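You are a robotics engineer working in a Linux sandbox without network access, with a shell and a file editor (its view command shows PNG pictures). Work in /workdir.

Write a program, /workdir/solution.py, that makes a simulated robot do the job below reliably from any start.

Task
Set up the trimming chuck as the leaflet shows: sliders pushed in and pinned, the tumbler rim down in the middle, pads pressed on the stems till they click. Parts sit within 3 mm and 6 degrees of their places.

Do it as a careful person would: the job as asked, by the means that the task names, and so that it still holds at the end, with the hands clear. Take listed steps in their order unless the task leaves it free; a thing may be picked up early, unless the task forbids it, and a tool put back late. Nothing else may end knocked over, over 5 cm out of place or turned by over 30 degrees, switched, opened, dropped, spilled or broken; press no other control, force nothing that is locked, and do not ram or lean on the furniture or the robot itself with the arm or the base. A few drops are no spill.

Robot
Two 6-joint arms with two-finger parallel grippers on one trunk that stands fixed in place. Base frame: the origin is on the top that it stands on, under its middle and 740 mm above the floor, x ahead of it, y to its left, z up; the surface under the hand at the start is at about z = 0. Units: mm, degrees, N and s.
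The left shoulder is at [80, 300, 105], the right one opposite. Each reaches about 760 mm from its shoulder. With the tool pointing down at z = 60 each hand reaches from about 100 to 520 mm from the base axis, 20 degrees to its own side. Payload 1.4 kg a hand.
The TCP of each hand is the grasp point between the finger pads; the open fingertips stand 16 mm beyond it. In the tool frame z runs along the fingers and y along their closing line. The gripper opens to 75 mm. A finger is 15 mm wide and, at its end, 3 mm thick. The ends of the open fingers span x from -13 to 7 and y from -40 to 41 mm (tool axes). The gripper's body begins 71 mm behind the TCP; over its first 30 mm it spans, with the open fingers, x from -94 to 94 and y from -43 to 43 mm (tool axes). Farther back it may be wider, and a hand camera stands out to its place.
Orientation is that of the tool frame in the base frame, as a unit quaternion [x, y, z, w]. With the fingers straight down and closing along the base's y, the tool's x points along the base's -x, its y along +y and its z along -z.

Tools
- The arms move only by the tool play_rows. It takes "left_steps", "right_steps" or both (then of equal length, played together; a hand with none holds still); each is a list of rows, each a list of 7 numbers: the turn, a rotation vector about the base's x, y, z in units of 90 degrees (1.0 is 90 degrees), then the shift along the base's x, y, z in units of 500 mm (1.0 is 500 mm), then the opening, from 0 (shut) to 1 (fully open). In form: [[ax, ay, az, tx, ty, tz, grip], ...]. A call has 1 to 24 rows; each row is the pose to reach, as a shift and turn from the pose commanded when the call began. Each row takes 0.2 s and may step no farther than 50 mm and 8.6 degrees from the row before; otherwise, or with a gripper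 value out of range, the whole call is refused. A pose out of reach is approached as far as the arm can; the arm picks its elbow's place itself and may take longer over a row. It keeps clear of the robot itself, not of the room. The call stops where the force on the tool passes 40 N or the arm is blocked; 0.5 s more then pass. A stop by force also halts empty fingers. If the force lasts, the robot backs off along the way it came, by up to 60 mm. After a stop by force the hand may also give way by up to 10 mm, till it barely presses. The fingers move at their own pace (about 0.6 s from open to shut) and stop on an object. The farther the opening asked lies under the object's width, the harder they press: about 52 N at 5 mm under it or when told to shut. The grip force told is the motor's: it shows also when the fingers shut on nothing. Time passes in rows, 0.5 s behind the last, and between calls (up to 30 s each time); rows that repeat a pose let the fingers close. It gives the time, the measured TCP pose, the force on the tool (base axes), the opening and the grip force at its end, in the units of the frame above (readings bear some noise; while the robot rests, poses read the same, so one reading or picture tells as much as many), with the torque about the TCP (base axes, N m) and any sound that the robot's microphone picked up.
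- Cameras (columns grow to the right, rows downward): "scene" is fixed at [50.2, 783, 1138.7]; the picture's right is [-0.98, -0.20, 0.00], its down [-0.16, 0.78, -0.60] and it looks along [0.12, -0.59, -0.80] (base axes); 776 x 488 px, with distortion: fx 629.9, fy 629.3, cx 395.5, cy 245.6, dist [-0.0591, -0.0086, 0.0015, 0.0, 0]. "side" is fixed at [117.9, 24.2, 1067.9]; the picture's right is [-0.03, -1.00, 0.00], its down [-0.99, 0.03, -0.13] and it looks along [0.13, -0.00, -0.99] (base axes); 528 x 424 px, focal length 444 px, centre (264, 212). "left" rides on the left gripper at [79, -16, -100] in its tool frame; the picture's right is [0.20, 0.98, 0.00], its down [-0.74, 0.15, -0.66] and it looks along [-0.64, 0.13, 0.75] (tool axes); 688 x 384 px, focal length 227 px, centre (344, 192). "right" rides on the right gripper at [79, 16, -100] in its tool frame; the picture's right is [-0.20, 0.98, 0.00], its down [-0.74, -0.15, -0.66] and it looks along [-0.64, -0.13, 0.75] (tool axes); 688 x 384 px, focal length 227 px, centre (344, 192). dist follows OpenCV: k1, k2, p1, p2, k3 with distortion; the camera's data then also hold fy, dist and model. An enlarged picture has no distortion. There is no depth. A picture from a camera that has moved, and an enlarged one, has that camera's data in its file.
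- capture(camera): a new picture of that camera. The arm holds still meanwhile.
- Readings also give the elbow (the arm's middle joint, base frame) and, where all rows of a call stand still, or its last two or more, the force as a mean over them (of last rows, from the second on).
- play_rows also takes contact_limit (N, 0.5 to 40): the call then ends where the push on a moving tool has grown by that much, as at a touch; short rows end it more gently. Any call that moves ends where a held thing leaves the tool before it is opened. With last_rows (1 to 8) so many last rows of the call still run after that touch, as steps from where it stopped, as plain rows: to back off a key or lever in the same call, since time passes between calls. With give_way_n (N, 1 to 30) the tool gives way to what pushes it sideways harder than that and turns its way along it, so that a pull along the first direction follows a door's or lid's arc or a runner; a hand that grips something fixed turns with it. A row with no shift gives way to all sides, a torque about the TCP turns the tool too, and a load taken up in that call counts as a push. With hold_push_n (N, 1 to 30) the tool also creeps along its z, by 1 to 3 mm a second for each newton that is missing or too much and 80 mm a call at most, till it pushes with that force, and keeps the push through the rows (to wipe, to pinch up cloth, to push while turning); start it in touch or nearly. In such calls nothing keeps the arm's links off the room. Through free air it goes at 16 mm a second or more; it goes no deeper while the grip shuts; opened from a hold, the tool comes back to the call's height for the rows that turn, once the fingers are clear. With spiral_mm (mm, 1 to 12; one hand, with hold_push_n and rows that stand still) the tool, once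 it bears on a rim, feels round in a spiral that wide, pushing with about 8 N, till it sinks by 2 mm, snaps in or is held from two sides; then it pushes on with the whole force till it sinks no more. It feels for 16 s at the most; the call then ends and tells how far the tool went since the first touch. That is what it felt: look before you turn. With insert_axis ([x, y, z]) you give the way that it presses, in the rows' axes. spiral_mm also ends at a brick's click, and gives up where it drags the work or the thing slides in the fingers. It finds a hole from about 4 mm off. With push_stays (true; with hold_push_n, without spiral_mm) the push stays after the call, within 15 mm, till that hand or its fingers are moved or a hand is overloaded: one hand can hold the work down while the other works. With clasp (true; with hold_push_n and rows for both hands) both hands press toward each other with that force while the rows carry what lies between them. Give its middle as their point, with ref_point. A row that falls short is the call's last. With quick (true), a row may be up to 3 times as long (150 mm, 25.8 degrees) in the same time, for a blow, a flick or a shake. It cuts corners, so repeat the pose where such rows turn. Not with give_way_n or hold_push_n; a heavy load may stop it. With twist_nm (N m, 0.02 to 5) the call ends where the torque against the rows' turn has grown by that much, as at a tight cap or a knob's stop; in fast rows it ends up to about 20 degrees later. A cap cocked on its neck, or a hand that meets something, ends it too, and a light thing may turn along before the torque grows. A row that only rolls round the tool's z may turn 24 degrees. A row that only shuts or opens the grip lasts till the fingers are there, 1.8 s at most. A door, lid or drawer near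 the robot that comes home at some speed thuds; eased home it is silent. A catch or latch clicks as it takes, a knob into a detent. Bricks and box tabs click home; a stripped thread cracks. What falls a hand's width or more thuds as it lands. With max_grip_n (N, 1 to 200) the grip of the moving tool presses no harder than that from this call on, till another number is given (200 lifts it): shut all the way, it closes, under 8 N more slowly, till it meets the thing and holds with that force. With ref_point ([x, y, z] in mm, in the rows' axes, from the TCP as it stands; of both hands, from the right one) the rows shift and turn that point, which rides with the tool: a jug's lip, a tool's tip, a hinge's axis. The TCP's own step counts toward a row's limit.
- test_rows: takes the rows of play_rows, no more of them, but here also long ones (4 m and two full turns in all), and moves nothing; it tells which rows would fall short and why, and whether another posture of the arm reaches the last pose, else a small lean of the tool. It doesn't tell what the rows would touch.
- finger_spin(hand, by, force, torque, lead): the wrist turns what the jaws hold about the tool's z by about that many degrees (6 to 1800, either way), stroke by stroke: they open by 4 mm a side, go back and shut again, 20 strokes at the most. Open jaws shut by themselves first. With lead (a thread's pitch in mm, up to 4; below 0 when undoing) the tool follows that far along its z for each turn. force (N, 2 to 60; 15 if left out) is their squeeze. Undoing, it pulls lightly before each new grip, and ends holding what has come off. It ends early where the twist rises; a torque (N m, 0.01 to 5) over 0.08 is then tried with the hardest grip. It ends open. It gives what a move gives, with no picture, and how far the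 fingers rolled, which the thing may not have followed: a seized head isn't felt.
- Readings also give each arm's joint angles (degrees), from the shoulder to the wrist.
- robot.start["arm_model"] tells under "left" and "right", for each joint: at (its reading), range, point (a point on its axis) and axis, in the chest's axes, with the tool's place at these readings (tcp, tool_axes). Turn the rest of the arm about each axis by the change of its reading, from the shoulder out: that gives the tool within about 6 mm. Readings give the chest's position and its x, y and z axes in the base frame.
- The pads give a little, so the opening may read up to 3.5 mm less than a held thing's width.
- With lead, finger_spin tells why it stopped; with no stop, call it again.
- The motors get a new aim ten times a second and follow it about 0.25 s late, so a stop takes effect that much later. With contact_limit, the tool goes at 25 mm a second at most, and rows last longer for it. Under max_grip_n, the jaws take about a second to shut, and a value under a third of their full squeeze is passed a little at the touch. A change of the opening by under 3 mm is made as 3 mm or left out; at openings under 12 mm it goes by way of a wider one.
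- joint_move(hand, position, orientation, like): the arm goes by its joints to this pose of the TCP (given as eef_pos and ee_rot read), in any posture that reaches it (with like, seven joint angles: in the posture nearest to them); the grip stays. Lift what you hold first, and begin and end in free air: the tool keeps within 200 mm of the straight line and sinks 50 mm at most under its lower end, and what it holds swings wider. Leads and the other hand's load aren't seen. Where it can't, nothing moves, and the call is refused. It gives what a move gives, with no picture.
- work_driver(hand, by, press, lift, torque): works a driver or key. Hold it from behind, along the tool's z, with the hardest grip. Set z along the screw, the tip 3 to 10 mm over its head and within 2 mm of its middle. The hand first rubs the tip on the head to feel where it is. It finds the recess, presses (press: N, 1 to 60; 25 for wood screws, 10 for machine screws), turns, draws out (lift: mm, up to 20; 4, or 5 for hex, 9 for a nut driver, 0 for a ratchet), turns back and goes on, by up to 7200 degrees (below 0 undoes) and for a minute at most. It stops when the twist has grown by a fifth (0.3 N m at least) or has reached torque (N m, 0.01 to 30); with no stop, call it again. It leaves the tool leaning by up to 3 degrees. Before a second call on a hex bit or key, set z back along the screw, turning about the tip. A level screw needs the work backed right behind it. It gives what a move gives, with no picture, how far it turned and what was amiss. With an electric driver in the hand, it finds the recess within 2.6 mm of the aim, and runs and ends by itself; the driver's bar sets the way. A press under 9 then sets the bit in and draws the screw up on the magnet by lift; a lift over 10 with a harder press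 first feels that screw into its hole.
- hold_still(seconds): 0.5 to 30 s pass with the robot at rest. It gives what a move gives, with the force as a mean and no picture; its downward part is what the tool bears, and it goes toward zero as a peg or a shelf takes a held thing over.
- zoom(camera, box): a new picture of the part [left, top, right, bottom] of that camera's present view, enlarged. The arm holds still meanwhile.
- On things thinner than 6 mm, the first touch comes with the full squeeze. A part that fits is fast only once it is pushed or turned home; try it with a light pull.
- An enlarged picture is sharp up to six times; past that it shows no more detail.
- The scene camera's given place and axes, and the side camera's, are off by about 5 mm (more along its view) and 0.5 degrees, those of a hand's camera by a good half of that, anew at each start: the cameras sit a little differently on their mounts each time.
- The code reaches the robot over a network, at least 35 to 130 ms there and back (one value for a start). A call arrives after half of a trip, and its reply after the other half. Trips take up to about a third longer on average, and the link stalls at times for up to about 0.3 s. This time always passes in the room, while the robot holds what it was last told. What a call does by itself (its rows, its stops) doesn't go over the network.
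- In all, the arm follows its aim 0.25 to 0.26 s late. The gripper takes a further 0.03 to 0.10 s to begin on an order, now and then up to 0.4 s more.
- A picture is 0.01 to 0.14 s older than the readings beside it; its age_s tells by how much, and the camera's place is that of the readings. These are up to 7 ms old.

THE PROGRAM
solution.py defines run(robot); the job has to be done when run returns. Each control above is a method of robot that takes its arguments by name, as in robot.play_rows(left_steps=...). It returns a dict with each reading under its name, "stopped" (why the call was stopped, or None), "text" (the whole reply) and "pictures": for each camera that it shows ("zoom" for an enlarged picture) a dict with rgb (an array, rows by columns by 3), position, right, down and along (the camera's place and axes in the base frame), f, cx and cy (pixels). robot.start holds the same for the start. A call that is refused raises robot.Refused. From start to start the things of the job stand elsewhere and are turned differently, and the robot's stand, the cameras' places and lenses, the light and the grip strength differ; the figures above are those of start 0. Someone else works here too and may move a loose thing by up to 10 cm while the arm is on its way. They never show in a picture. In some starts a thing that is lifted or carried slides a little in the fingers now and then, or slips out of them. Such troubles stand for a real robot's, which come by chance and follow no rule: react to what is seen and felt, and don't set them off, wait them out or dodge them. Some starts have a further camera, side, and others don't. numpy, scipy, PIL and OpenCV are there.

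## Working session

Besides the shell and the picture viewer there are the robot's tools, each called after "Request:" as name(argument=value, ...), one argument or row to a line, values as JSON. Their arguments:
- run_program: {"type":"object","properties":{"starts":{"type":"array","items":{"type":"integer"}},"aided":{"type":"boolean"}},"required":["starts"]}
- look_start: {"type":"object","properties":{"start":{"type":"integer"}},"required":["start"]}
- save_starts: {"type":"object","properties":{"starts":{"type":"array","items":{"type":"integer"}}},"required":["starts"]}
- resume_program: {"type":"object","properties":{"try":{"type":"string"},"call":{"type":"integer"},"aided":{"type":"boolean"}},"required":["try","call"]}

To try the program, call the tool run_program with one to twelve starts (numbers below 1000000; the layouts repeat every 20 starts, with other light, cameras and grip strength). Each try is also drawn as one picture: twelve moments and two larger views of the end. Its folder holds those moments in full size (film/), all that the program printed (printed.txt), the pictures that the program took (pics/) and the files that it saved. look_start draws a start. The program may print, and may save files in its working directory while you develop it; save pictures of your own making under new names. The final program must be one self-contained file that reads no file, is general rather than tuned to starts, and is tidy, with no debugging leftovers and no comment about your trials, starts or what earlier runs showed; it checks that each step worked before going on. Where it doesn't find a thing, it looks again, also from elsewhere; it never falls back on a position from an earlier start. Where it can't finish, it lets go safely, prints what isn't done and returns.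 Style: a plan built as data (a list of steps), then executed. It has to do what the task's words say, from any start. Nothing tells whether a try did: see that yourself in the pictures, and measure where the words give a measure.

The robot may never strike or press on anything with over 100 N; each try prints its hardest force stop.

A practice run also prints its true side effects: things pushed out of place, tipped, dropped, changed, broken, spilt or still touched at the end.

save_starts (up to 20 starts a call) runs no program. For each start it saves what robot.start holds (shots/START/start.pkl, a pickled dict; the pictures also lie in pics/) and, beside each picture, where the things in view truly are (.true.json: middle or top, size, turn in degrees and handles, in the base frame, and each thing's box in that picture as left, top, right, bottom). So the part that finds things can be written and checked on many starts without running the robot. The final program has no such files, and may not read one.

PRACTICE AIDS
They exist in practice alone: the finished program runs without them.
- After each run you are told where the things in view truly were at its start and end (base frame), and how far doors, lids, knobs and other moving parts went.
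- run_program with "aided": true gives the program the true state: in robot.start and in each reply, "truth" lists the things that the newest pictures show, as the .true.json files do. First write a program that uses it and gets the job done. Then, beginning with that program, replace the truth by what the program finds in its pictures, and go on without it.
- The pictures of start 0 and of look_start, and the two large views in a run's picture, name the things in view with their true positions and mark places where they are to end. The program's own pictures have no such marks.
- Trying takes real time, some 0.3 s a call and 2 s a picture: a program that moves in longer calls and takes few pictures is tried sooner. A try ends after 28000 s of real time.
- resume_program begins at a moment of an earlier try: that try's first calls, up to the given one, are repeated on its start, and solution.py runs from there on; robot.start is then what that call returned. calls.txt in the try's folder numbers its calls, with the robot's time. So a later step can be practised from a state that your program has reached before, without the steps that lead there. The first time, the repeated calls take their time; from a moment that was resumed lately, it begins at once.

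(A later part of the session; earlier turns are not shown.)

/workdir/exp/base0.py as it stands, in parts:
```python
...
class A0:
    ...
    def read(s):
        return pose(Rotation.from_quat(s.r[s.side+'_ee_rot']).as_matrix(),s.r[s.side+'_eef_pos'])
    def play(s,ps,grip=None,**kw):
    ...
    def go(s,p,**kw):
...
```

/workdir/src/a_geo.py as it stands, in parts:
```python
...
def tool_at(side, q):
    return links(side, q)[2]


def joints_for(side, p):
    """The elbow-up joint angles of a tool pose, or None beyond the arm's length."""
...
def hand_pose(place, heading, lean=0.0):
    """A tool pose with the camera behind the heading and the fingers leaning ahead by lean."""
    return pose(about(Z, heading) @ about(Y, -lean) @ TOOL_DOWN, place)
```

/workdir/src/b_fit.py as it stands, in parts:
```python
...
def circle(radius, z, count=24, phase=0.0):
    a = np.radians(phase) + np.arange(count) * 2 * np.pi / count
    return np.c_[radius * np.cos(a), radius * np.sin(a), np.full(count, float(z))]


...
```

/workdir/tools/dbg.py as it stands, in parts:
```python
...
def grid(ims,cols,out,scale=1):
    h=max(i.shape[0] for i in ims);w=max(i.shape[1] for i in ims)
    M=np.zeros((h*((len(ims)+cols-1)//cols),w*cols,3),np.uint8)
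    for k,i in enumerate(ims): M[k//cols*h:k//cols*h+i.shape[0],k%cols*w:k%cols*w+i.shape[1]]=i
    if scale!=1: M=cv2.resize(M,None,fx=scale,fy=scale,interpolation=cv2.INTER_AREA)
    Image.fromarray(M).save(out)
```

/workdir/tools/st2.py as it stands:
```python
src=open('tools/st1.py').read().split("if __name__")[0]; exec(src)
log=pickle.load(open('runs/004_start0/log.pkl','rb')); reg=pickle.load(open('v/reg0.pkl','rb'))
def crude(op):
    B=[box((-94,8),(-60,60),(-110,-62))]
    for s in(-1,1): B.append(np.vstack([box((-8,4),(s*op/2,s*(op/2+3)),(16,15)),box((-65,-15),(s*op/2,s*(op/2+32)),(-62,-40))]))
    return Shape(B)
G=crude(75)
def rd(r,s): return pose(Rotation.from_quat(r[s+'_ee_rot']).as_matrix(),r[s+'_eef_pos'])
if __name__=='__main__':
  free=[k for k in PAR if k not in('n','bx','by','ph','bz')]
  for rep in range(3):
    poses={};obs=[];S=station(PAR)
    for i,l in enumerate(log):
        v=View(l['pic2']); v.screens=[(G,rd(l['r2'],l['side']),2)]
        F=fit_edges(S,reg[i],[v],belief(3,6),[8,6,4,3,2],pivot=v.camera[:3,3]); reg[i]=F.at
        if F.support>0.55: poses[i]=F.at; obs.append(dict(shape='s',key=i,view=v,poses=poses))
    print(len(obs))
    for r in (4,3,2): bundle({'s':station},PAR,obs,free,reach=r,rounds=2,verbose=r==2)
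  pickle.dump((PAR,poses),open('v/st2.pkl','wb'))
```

View /workdir/v/a.png

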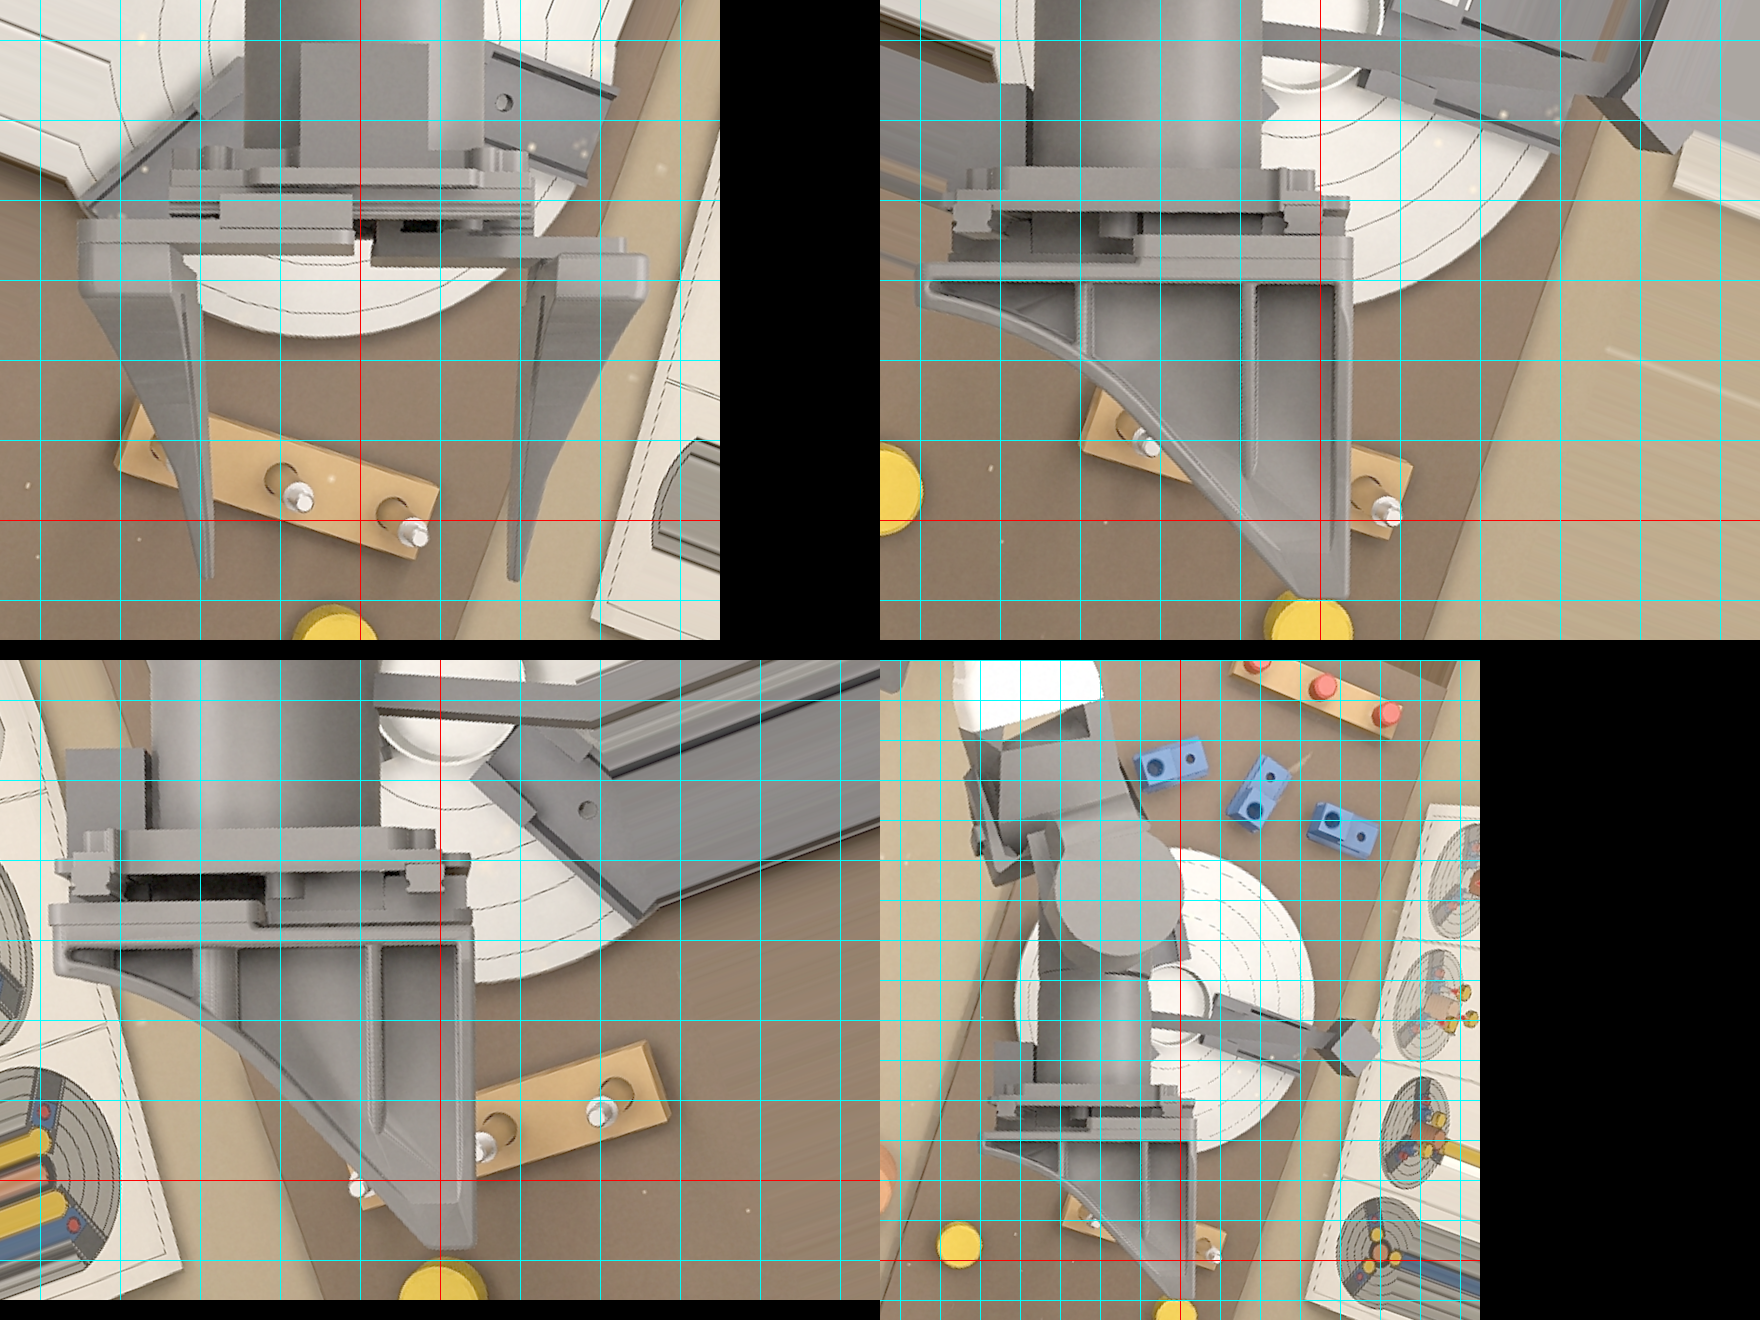

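```bash
cd /workdir
cat > exp/e4.py <<'E'
def run(robot):
    rng=np.random.default_rng(2)
    L,R=A0(robot,'left'),A0(robot,'right')
    log=[];fr=[]
    PC=[t for t in robot.start['truth'] if t['name']=='chuck plate'][0]['centre']
    for a,o in((L,R),(R,L)):
        sg=1 if a is L else -1
        o.go(hand_pose([250,-sg*450,140],-sg*30,10))
        a.go(hand_pose([330,sg*250,150],0,15))
        hd=-sg*45; d=np.array([math.cos(math.radians(hd)),math.sin(math.radians(hd)),0])
        a.go(hand_pose(np.array([PC[0],PC[1],105])-d*60,hd,5))
        for g in (1,.45,.15):
            a.play([a.cmd]*5,grip=g)
            full=robot.capture(camera=a.side)['pictures'][a.side]
            z=robot.zoom(camera=a.side,box=[344-125,120,344+125,260])['pictures']['zoom']
            log.append(dict(side=a.side,r=a.r,full=full,zoom=z))
        if a is L:
          q=joints_for(a.side,a.cmd)
          for s in [1]*8+[-1]*16+[1]*16+[-1]*8:
            q=q+np.radians(0.25)*s*np.array([.5,1,-1,1,1,1]); a.play([tool_at(a.side,q)]); fr.append((q,a.r))
        a.go(hand_pose([330,sg*250,150],0,15))
    pickle.dump((log,fr),open('log.pkl','wb'))
E
cat src/a_geo.py src/b_fit.py src/d_cal.py exp/base0.py exp/e4.py > solution.py
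```

```text
(no output)
```

Request:
run_program(
  starts=[1,7,11],
  aided=true,
)

```text
start 1: the program ran to its end; ended at 66 s after 74 calls; force stops 0; side effects: none; picture: runs/008_start1/film.png
truly, at the start (base frame, mm): jaw slider middle [488.0, 234.0, 26.0], turned -165.0 degrees; locking pin middle [445.0, 315.0, 30.0], turned -90.0 degrees; jaw stem middle [445.0, -125.0, 42.0], turned -90.0 degrees; jaw slider middle [360.0, 225.0, 26.0], turned 0.0 degrees; locking pin middle [390.0, 315.0, 30.0], turned -90.0 degrees; jaw stem middle [395.0, -125.0, 42.0], turned -90.0 degrees; jaw slider middle [244.0, 226.0, 26.0], turned 11.0 degrees; locking pin middle [335.0, 315.0, 30.0], turned -90.0 degrees; jaw stem middle [345.0, -125.0, 42.0], turned -90.0 degrees; upturned tumbler middle [175.0, -100.0, 43.0], turned 138.0 degrees; jaw pad middle [478.0, -255.0, 22.0], turned -180.0 degrees; jaw pad middle [315.0, -259.0, 22.0], turned -73.0 degrees; jaw pad middle [314.0, -205.0, 22.0], turned 90.0 degrees; chuck plate middle [355.0, 50.0, 28.0], turned -90.0 degrees; chuck board middle [355.0, 50.0, 14.0], turned -90.0 degrees; chuck leaflet middle [637.0, 82.0, 133.0], turned -91.0 degrees
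truly, at the end (base frame, mm): jaw slider middle [488.0, 234.0, 26.0], turned -165.0 degrees; locking pin middle [445.0, 315.0, 30.0], turned -90.0 degrees; jaw stem middle [445.0, -125.0, 42.0], turned -90.0 degrees; jaw slider middle [360.0, 225.0, 26.0], turned 0.0 degrees; locking pin middle [390.0, 315.0, 30.0], turned -90.0 degrees; jaw stem middle [395.0, -125.0, 42.0], turned -90.0 degrees; jaw slider middle [244.0, 226.0, 26.0], turned 11.0 degrees; locking pin middle [335.0, 315.0, 30.0], turned -90.0 degrees; jaw stem middle [345.0, -125.0, 42.0], turned -90.0 degrees; upturned tumbler middle [175.0, -100.0, 43.0], turned 138.0 degrees; jaw pad middle [478.0, -255.0, 22.0], turned -180.0 degrees; jaw pad middle [315.0, -259.0, 22.0], turned -73.0 degrees; jaw pad middle [314.0, -205.0, 22.0], turned 90.0 degrees; orange t-shirt middle [364.0, 632.0, 32.0], its own corners (two of the hem, then the upper outer ends) [[359.0, 711.0, 1.0], [369.0, 639.0, 1.0], [266.0, 582.0, 1.0], [441.0, 687.0, 1.0]], the middle of its top edge [342.0, 548.0, 5.0], 21% lying open; chuck plate middle [355.0, 50.0, 28.0], turned -90.0 degrees; chuck board middle [355.0, 50.0, 14.0], turned -90.0 degrees

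start 7: the program ran to its end; ended at 64 s after 74 calls; force stops 0; side effects: none; picture: runs/008_start7/film.png
truly, at the start (base frame, mm): jaw slider middle [448.0, 225.0, 26.0], turned 0.0 degrees; locking pin middle [445.0, 315.0, 30.0], turned -90.0 degrees; jaw stem middle [445.0, -125.0, 42.0], turned -90.0 degrees; jaw slider middle [360.0, 225.0, 26.0], turned 0.0 degrees; locking pin middle [390.0, 315.0, 30.0], turned -90.0 degrees; jaw stem middle [395.0, -125.0, 42.0], turned -90.0 degrees; jaw slider middle [272.0, 211.0, 26.0], turned 92.0 degrees; locking pin middle [335.0, 315.0, 30.0], turned -90.0 degrees; jaw stem middle [345.0, -125.0, 42.0], turned -90.0 degrees; upturned tumbler middle [130.0, -140.0, 24.0], turned 78.0 degrees; jaw pad middle [473.0, -253.0, 22.0], turned 84.0 degrees; jaw pad middle [407.0, -280.0, 17.0], turned 177.0 degrees; jaw pad middle [285.0, -181.0, 22.0], turned -7.0 degrees; chuck plate middle [355.0, 50.0, 28.0], turned -90.0 degrees; chuck board middle [355.0, 50.0, 14.0], turned -90.0 degrees; chuck leaflet middle [627.0, 61.0, 133.0], turned -85.0 degrees
truly, at the end (base frame, mm): jaw slider middle [448.0, 225.0, 26.0], turned 0.0 degrees; locking pin middle [445.0, 315.0, 30.0], turned -90.0 degrees; jaw stem middle [445.0, -125.0, 42.0], turned -90.0 degrees; jaw slider middle [360.0, 225.0, 26.0], turned 0.0 degrees; locking pin middle [390.0, 315.0, 30.0], turned -90.0 degrees; jaw stem middle [395.0, -125.0, 42.0], turned -90.0 degrees; jaw slider middle [272.0, 211.0, 26.0], turned 92.0 degrees; locking pin middle [335.0, 315.0, 30.0], turned -90.0 degrees; jaw stem middle [345.0, -125.0, 42.0], turned -90.0 degrees; upturned tumbler middle [130.0, -140.0, 24.0], turned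 78.0 degrees; jaw pad middle [473.0, -253.0, 22.0], turned 84.0 degrees; jaw pad middle [407.0, -280.0, 17.0], turned 177.0 degrees; jaw pad middle [285.0, -181.0, 22.0], turned -7.0 degrees; orange t-shirt middle [364.0, 632.0, 32.0], its own corners (two of the hem, then the upper outer ends) [[359.0, 711.0, 1.0], [369.0, 639.0, 1.0], [266.0, 582.0, 1.0], [441.0, 687.0, 1.0]], the middle of its top edge [342.0, 548.0, 5.0], 21% lying open; chuck plate middle [355.0, 50.0, 28.0], turned -90.0 degrees; chuck board middle [355.0, 50.0, 14.0], turned -90.0 degrees

start 11: the program ran to its end; ended at 68 s after 74 calls; force stops 0; side effects: none; picture: runs/008_start11/film.png
truly, at the start (base frame, mm): jaw slider middle [462.0, 216.0, 26.0], turned -119.0 degrees; locking pin middle [445.0, 315.0, 30.0], turned -90.0 degrees; jaw stem middle [445.0, -125.0, 42.0], turned -90.0 degrees; jaw slider middle [360.0, 225.0, 26.0], turned 0.0 degrees; locking pin middle [390.0, 315.0, 30.0], turned -90.0 degrees; jaw stem middle [395.0, -125.0, 42.0], turned -90.0 degrees; jaw slider middle [272.0, 225.0, 26.0], turned 0.0 degrees; locking pin middle [264.0, 291.0, 29.0], turned 97.0 degrees; jaw stem middle [345.0, -125.0, 42.0], turned -90.0 degrees; upturned tumbler middle [152.0, -153.0, 24.0], turned -96.0 degrees; jaw pad middle [478.0, -220.0, 22.0], turned -165.0 degrees; jaw pad middle [398.0, -198.0, 22.0], turned 91.0 degrees; jaw pad middle [314.0, -205.0, 22.0], turned 90.0 degrees; chuck plate middle [355.0, 50.0, 28.0], turned -90.0 degrees; chuck board middle [355.0, 50.0, 14.0], turned -90.0 degrees; chuck leaflet middle [633.0, 133.0, 133.0], turned -93.0 degrees
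truly, at the end (base frame, mm): jaw slider middle [462.0, 216.0, 26.0], turned -119.0 degrees; locking pin middle [445.0, 315.0, 30.0], turned -90.0 degrees; jaw stem middle [445.0, -125.0, 42.0], turned -90.0 degrees; jaw slider middle [360.0, 225.0, 26.0], turned 0.0 degrees; locking pin middle [390.0, 315.0, 30.0], turned -90.0 degrees; jaw stem middle [395.0, -125.0, 42.0], turned -90.0 degrees; jaw slider middle [272.0, 225.0, 26.0], turned 0.0 degrees; locking pin middle [264.0, 291.0, 29.0], turned 97.0 degrees; jaw stem middle [345.0, -125.0, 42.0], turned -90.0 degrees; upturned tumbler middle [152.0, -153.0, 24.0], turned -96.0 degrees; jaw pad middle [478.0, -220.0, 22.0], turned -165.0 degrees; jaw pad middle [398.0, -198.0, 22.0], turned 91.0 degrees; jaw pad middle [314.0, -205.0, 22.0], turned 90.0 degrees; orange t-shirt middle [364.0, 632.0, 32.0], its own corners (two of the hem, then the upper outer ends) [[359.0, 711.0, 1.0], [369.0, 639.0, 1.0], [266.0, 582.0, 1.0], [441.0, 687.0, 1.0]], the middle of its top edge [342.0, 548.0, 5.0], 21% lying open; chuck plate middle [355.0, 50.0, 28.0], turned -90.0 degrees; chuck board middle [355.0, 50.0, 14.0], turned -90.0 degrees
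```

```bash
cd /workdir; cat > /tmp/t.py <<'E'
exec(open('tools/st2.py').read().split("\nif __name__")[0])
import glob
ims=[]
for d in sorted(glob.glob('runs/*'))[-3:]:
    lg,fr=pickle.load(open(d+'/log.pkl','rb'))
    q0=fr[0][0]; im=np.full((384,688,3),255,np.uint8)
    for j in range(6):
        pts=[(int(57+114*j+np.degrees(q[j]-q0[j])*20),int(192-70*np.degrees(joints_for('left',rd(r,'left'))[j]-q0[j]))) for q,r in fr]
        cv2.polylines(im,[np.array(pts)],False,(0,0,0))
        for p in pts: cv2.circle(im,p,2,(255,0,0),-1)
    Q=np.degrees([np.r_[q-joints_for('left',rd(r,'left'))] for q,r in fr]); print(Q[[4,5,6,7,20,21,22,23,37,38,39]].T)
    ims+=[(255*(lg[k]['zoom']['rgb']/255.)**.6).astype(np.uint8) for k in (0,4)]+[im]
grid(ims,3,'v/a.png',.9)
E
python3 /tmp/t.py
```

```text
[[ 0.18  0.14  0.12  0.18 -0.19 -0.24 -0.25 -0.01  0.12  0.16  0.19]
 [ 0.48  0.6   0.19  0.45 -0.83 -1.05 -1.06 -0.63  0.61  0.18  0.46]
 [-0.45 -0.61 -0.24 -0.47  0.6   0.8   0.73  0.26 -0.54  0.07 -0.24]
 [ 0.34  0.53  0.02  0.28 -0.7  -0.83 -0.79 -0.41  0.34 -0.21  0.19]
 [ 0.47  0.39  0.4   0.39 -0.45 -0.36 -0.31 -0.63  0.42  0.25  0.47]
 [ 0.41  0.48  0.41  0.32 -0.27 -0.2  -0.22 -0.44  0.39  0.22  0.47]]
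[[ 0.18  0.12  0.16 -0.04 -0.31 -0.31 -0.24 -0.42  0.06  0.12  0.19]
 [ 0.43  0.46  0.75  0.36 -0.72 -0.86 -0.76 -0.71  0.51  0.73  0.65]
 [-0.5  -0.39 -0.56 -0.27  0.49  0.64  0.45  0.28 -0.66 -0.77 -0.69]
 [ 0.23  0.09  0.32 -0.05 -0.37 -0.64 -0.55 -0.33  0.15  0.41  0.26]
 [ 0.17  0.38  0.22  0.47 -0.55 -0.43 -0.64 -0.13  0.67  0.52  0.29]
 [ 0.42  0.5   0.23  0.43 -0.4  -0.38 -0.47 -0.3   0.55  0.51  0.57]]
[[ 0.24  0.39  0.29  0.18 -0.15 -0.32 -0.33 -0.39  0.14  0.26  0.18]
 [ 0.48  0.75  0.45  0.65 -0.45 -0.59 -0.62 -0.76  0.61  0.7   0.75]
 [-0.41 -0.71 -0.29 -0.47  0.    0.1   0.25  0.46 -0.66 -0.93 -0.81]
 [ 0.16  0.48 -0.05  0.19 -0.15 -0.15 -0.31 -0.42  0.45  0.38  0.43]
 [ 0.38  0.37  0.47  0.72 -0.56 -0.5  -0.45 -0.38  0.79  0.58  0.72]
 [ 0.25  0.23  0.23  0.47 -0.41 -0.38 -0.4  -0.22  0.61  0.37  0.46]]
```

View /workdir/v/a.png

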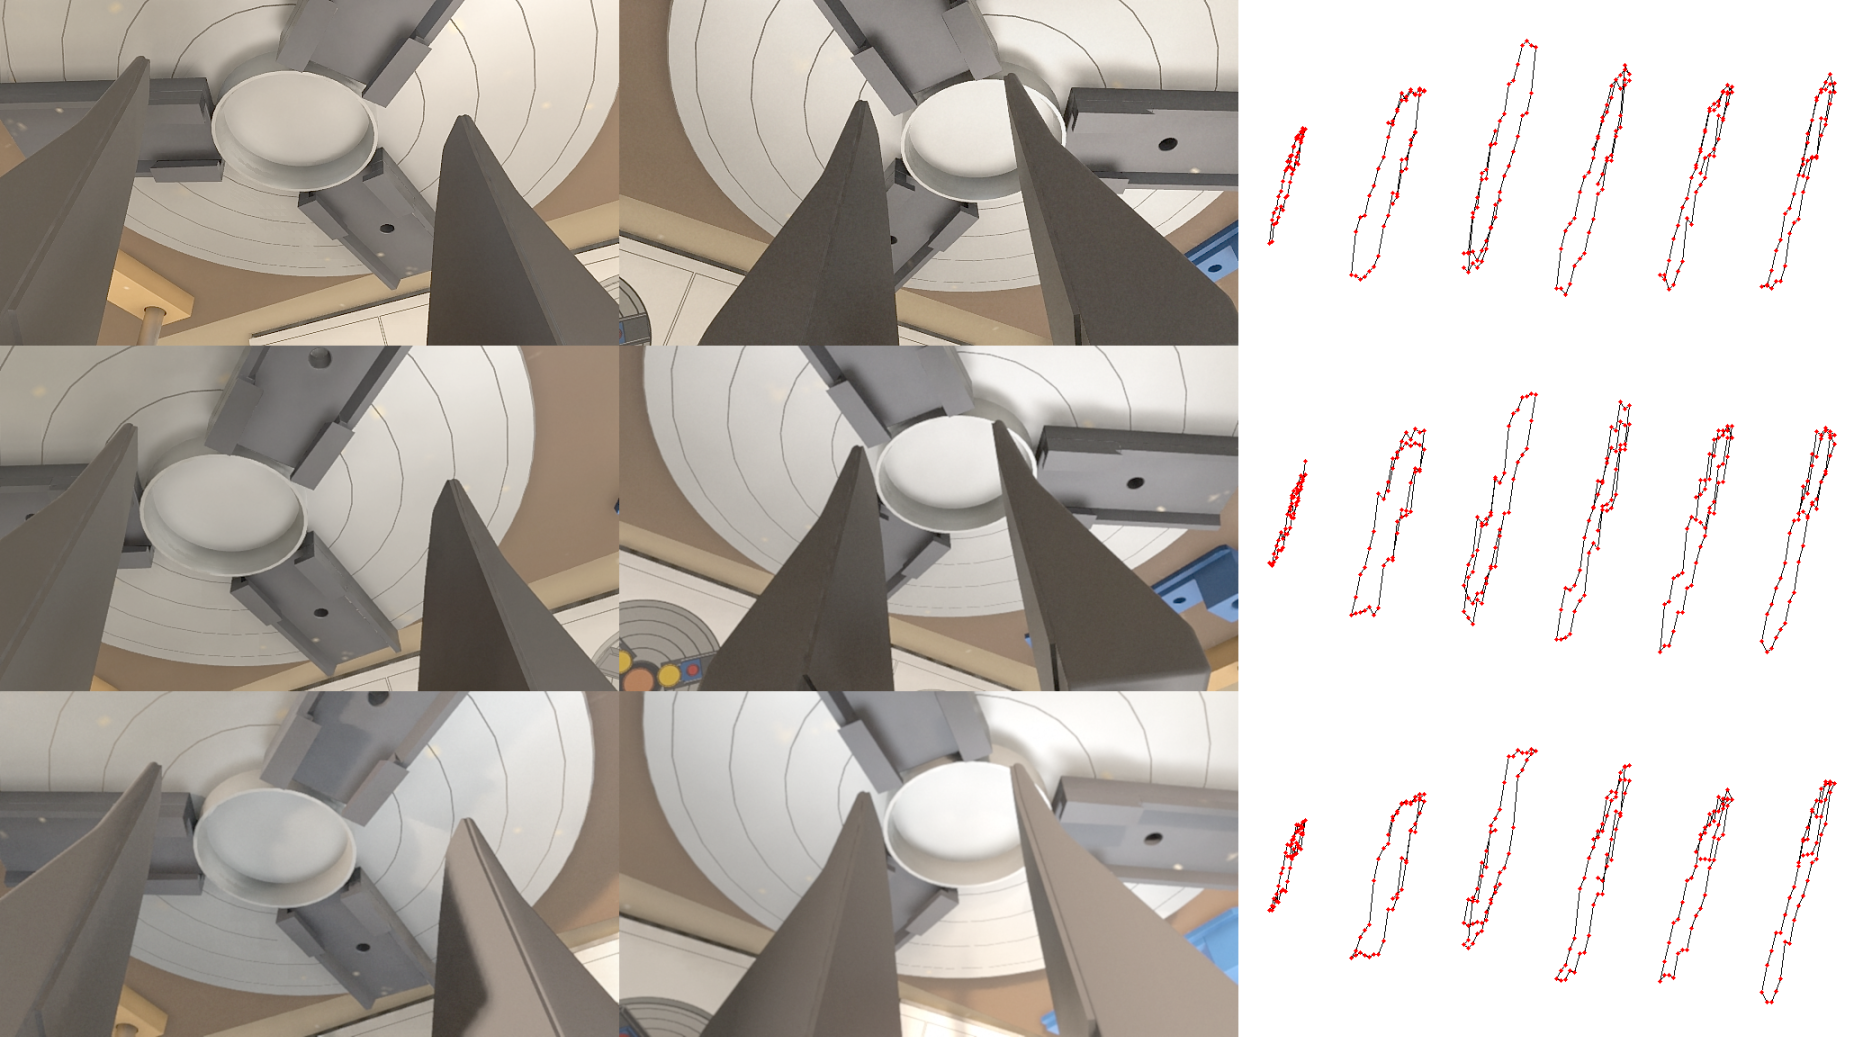

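```bash
cd /workdir && ls && wc -l src/* tools/* exp/*
```

```text
exp
pics
runs
shots
solution.py
src
start0
tools
v
  136 src/a_geo.py
  254 src/b_fit.py
   93 src/d_cal.py
   26 tools/am.py
   30 tools/ba.py
   34 tools/cal.py
   18 tools/dbg.py
   23 tools/gr.py
   14 tools/lay.py
   14 tools/mont.py
   53 tools/st1.py
   19 tools/st2.py
   32 tools/st3.py
   16 tools/st4.py
   30 tools/st5.py
   37 exp/base0.py
   24 exp/e1.py
   35 exp/e2.py
   15 exp/e3.py
   22 exp/e4.py
  925 total
```

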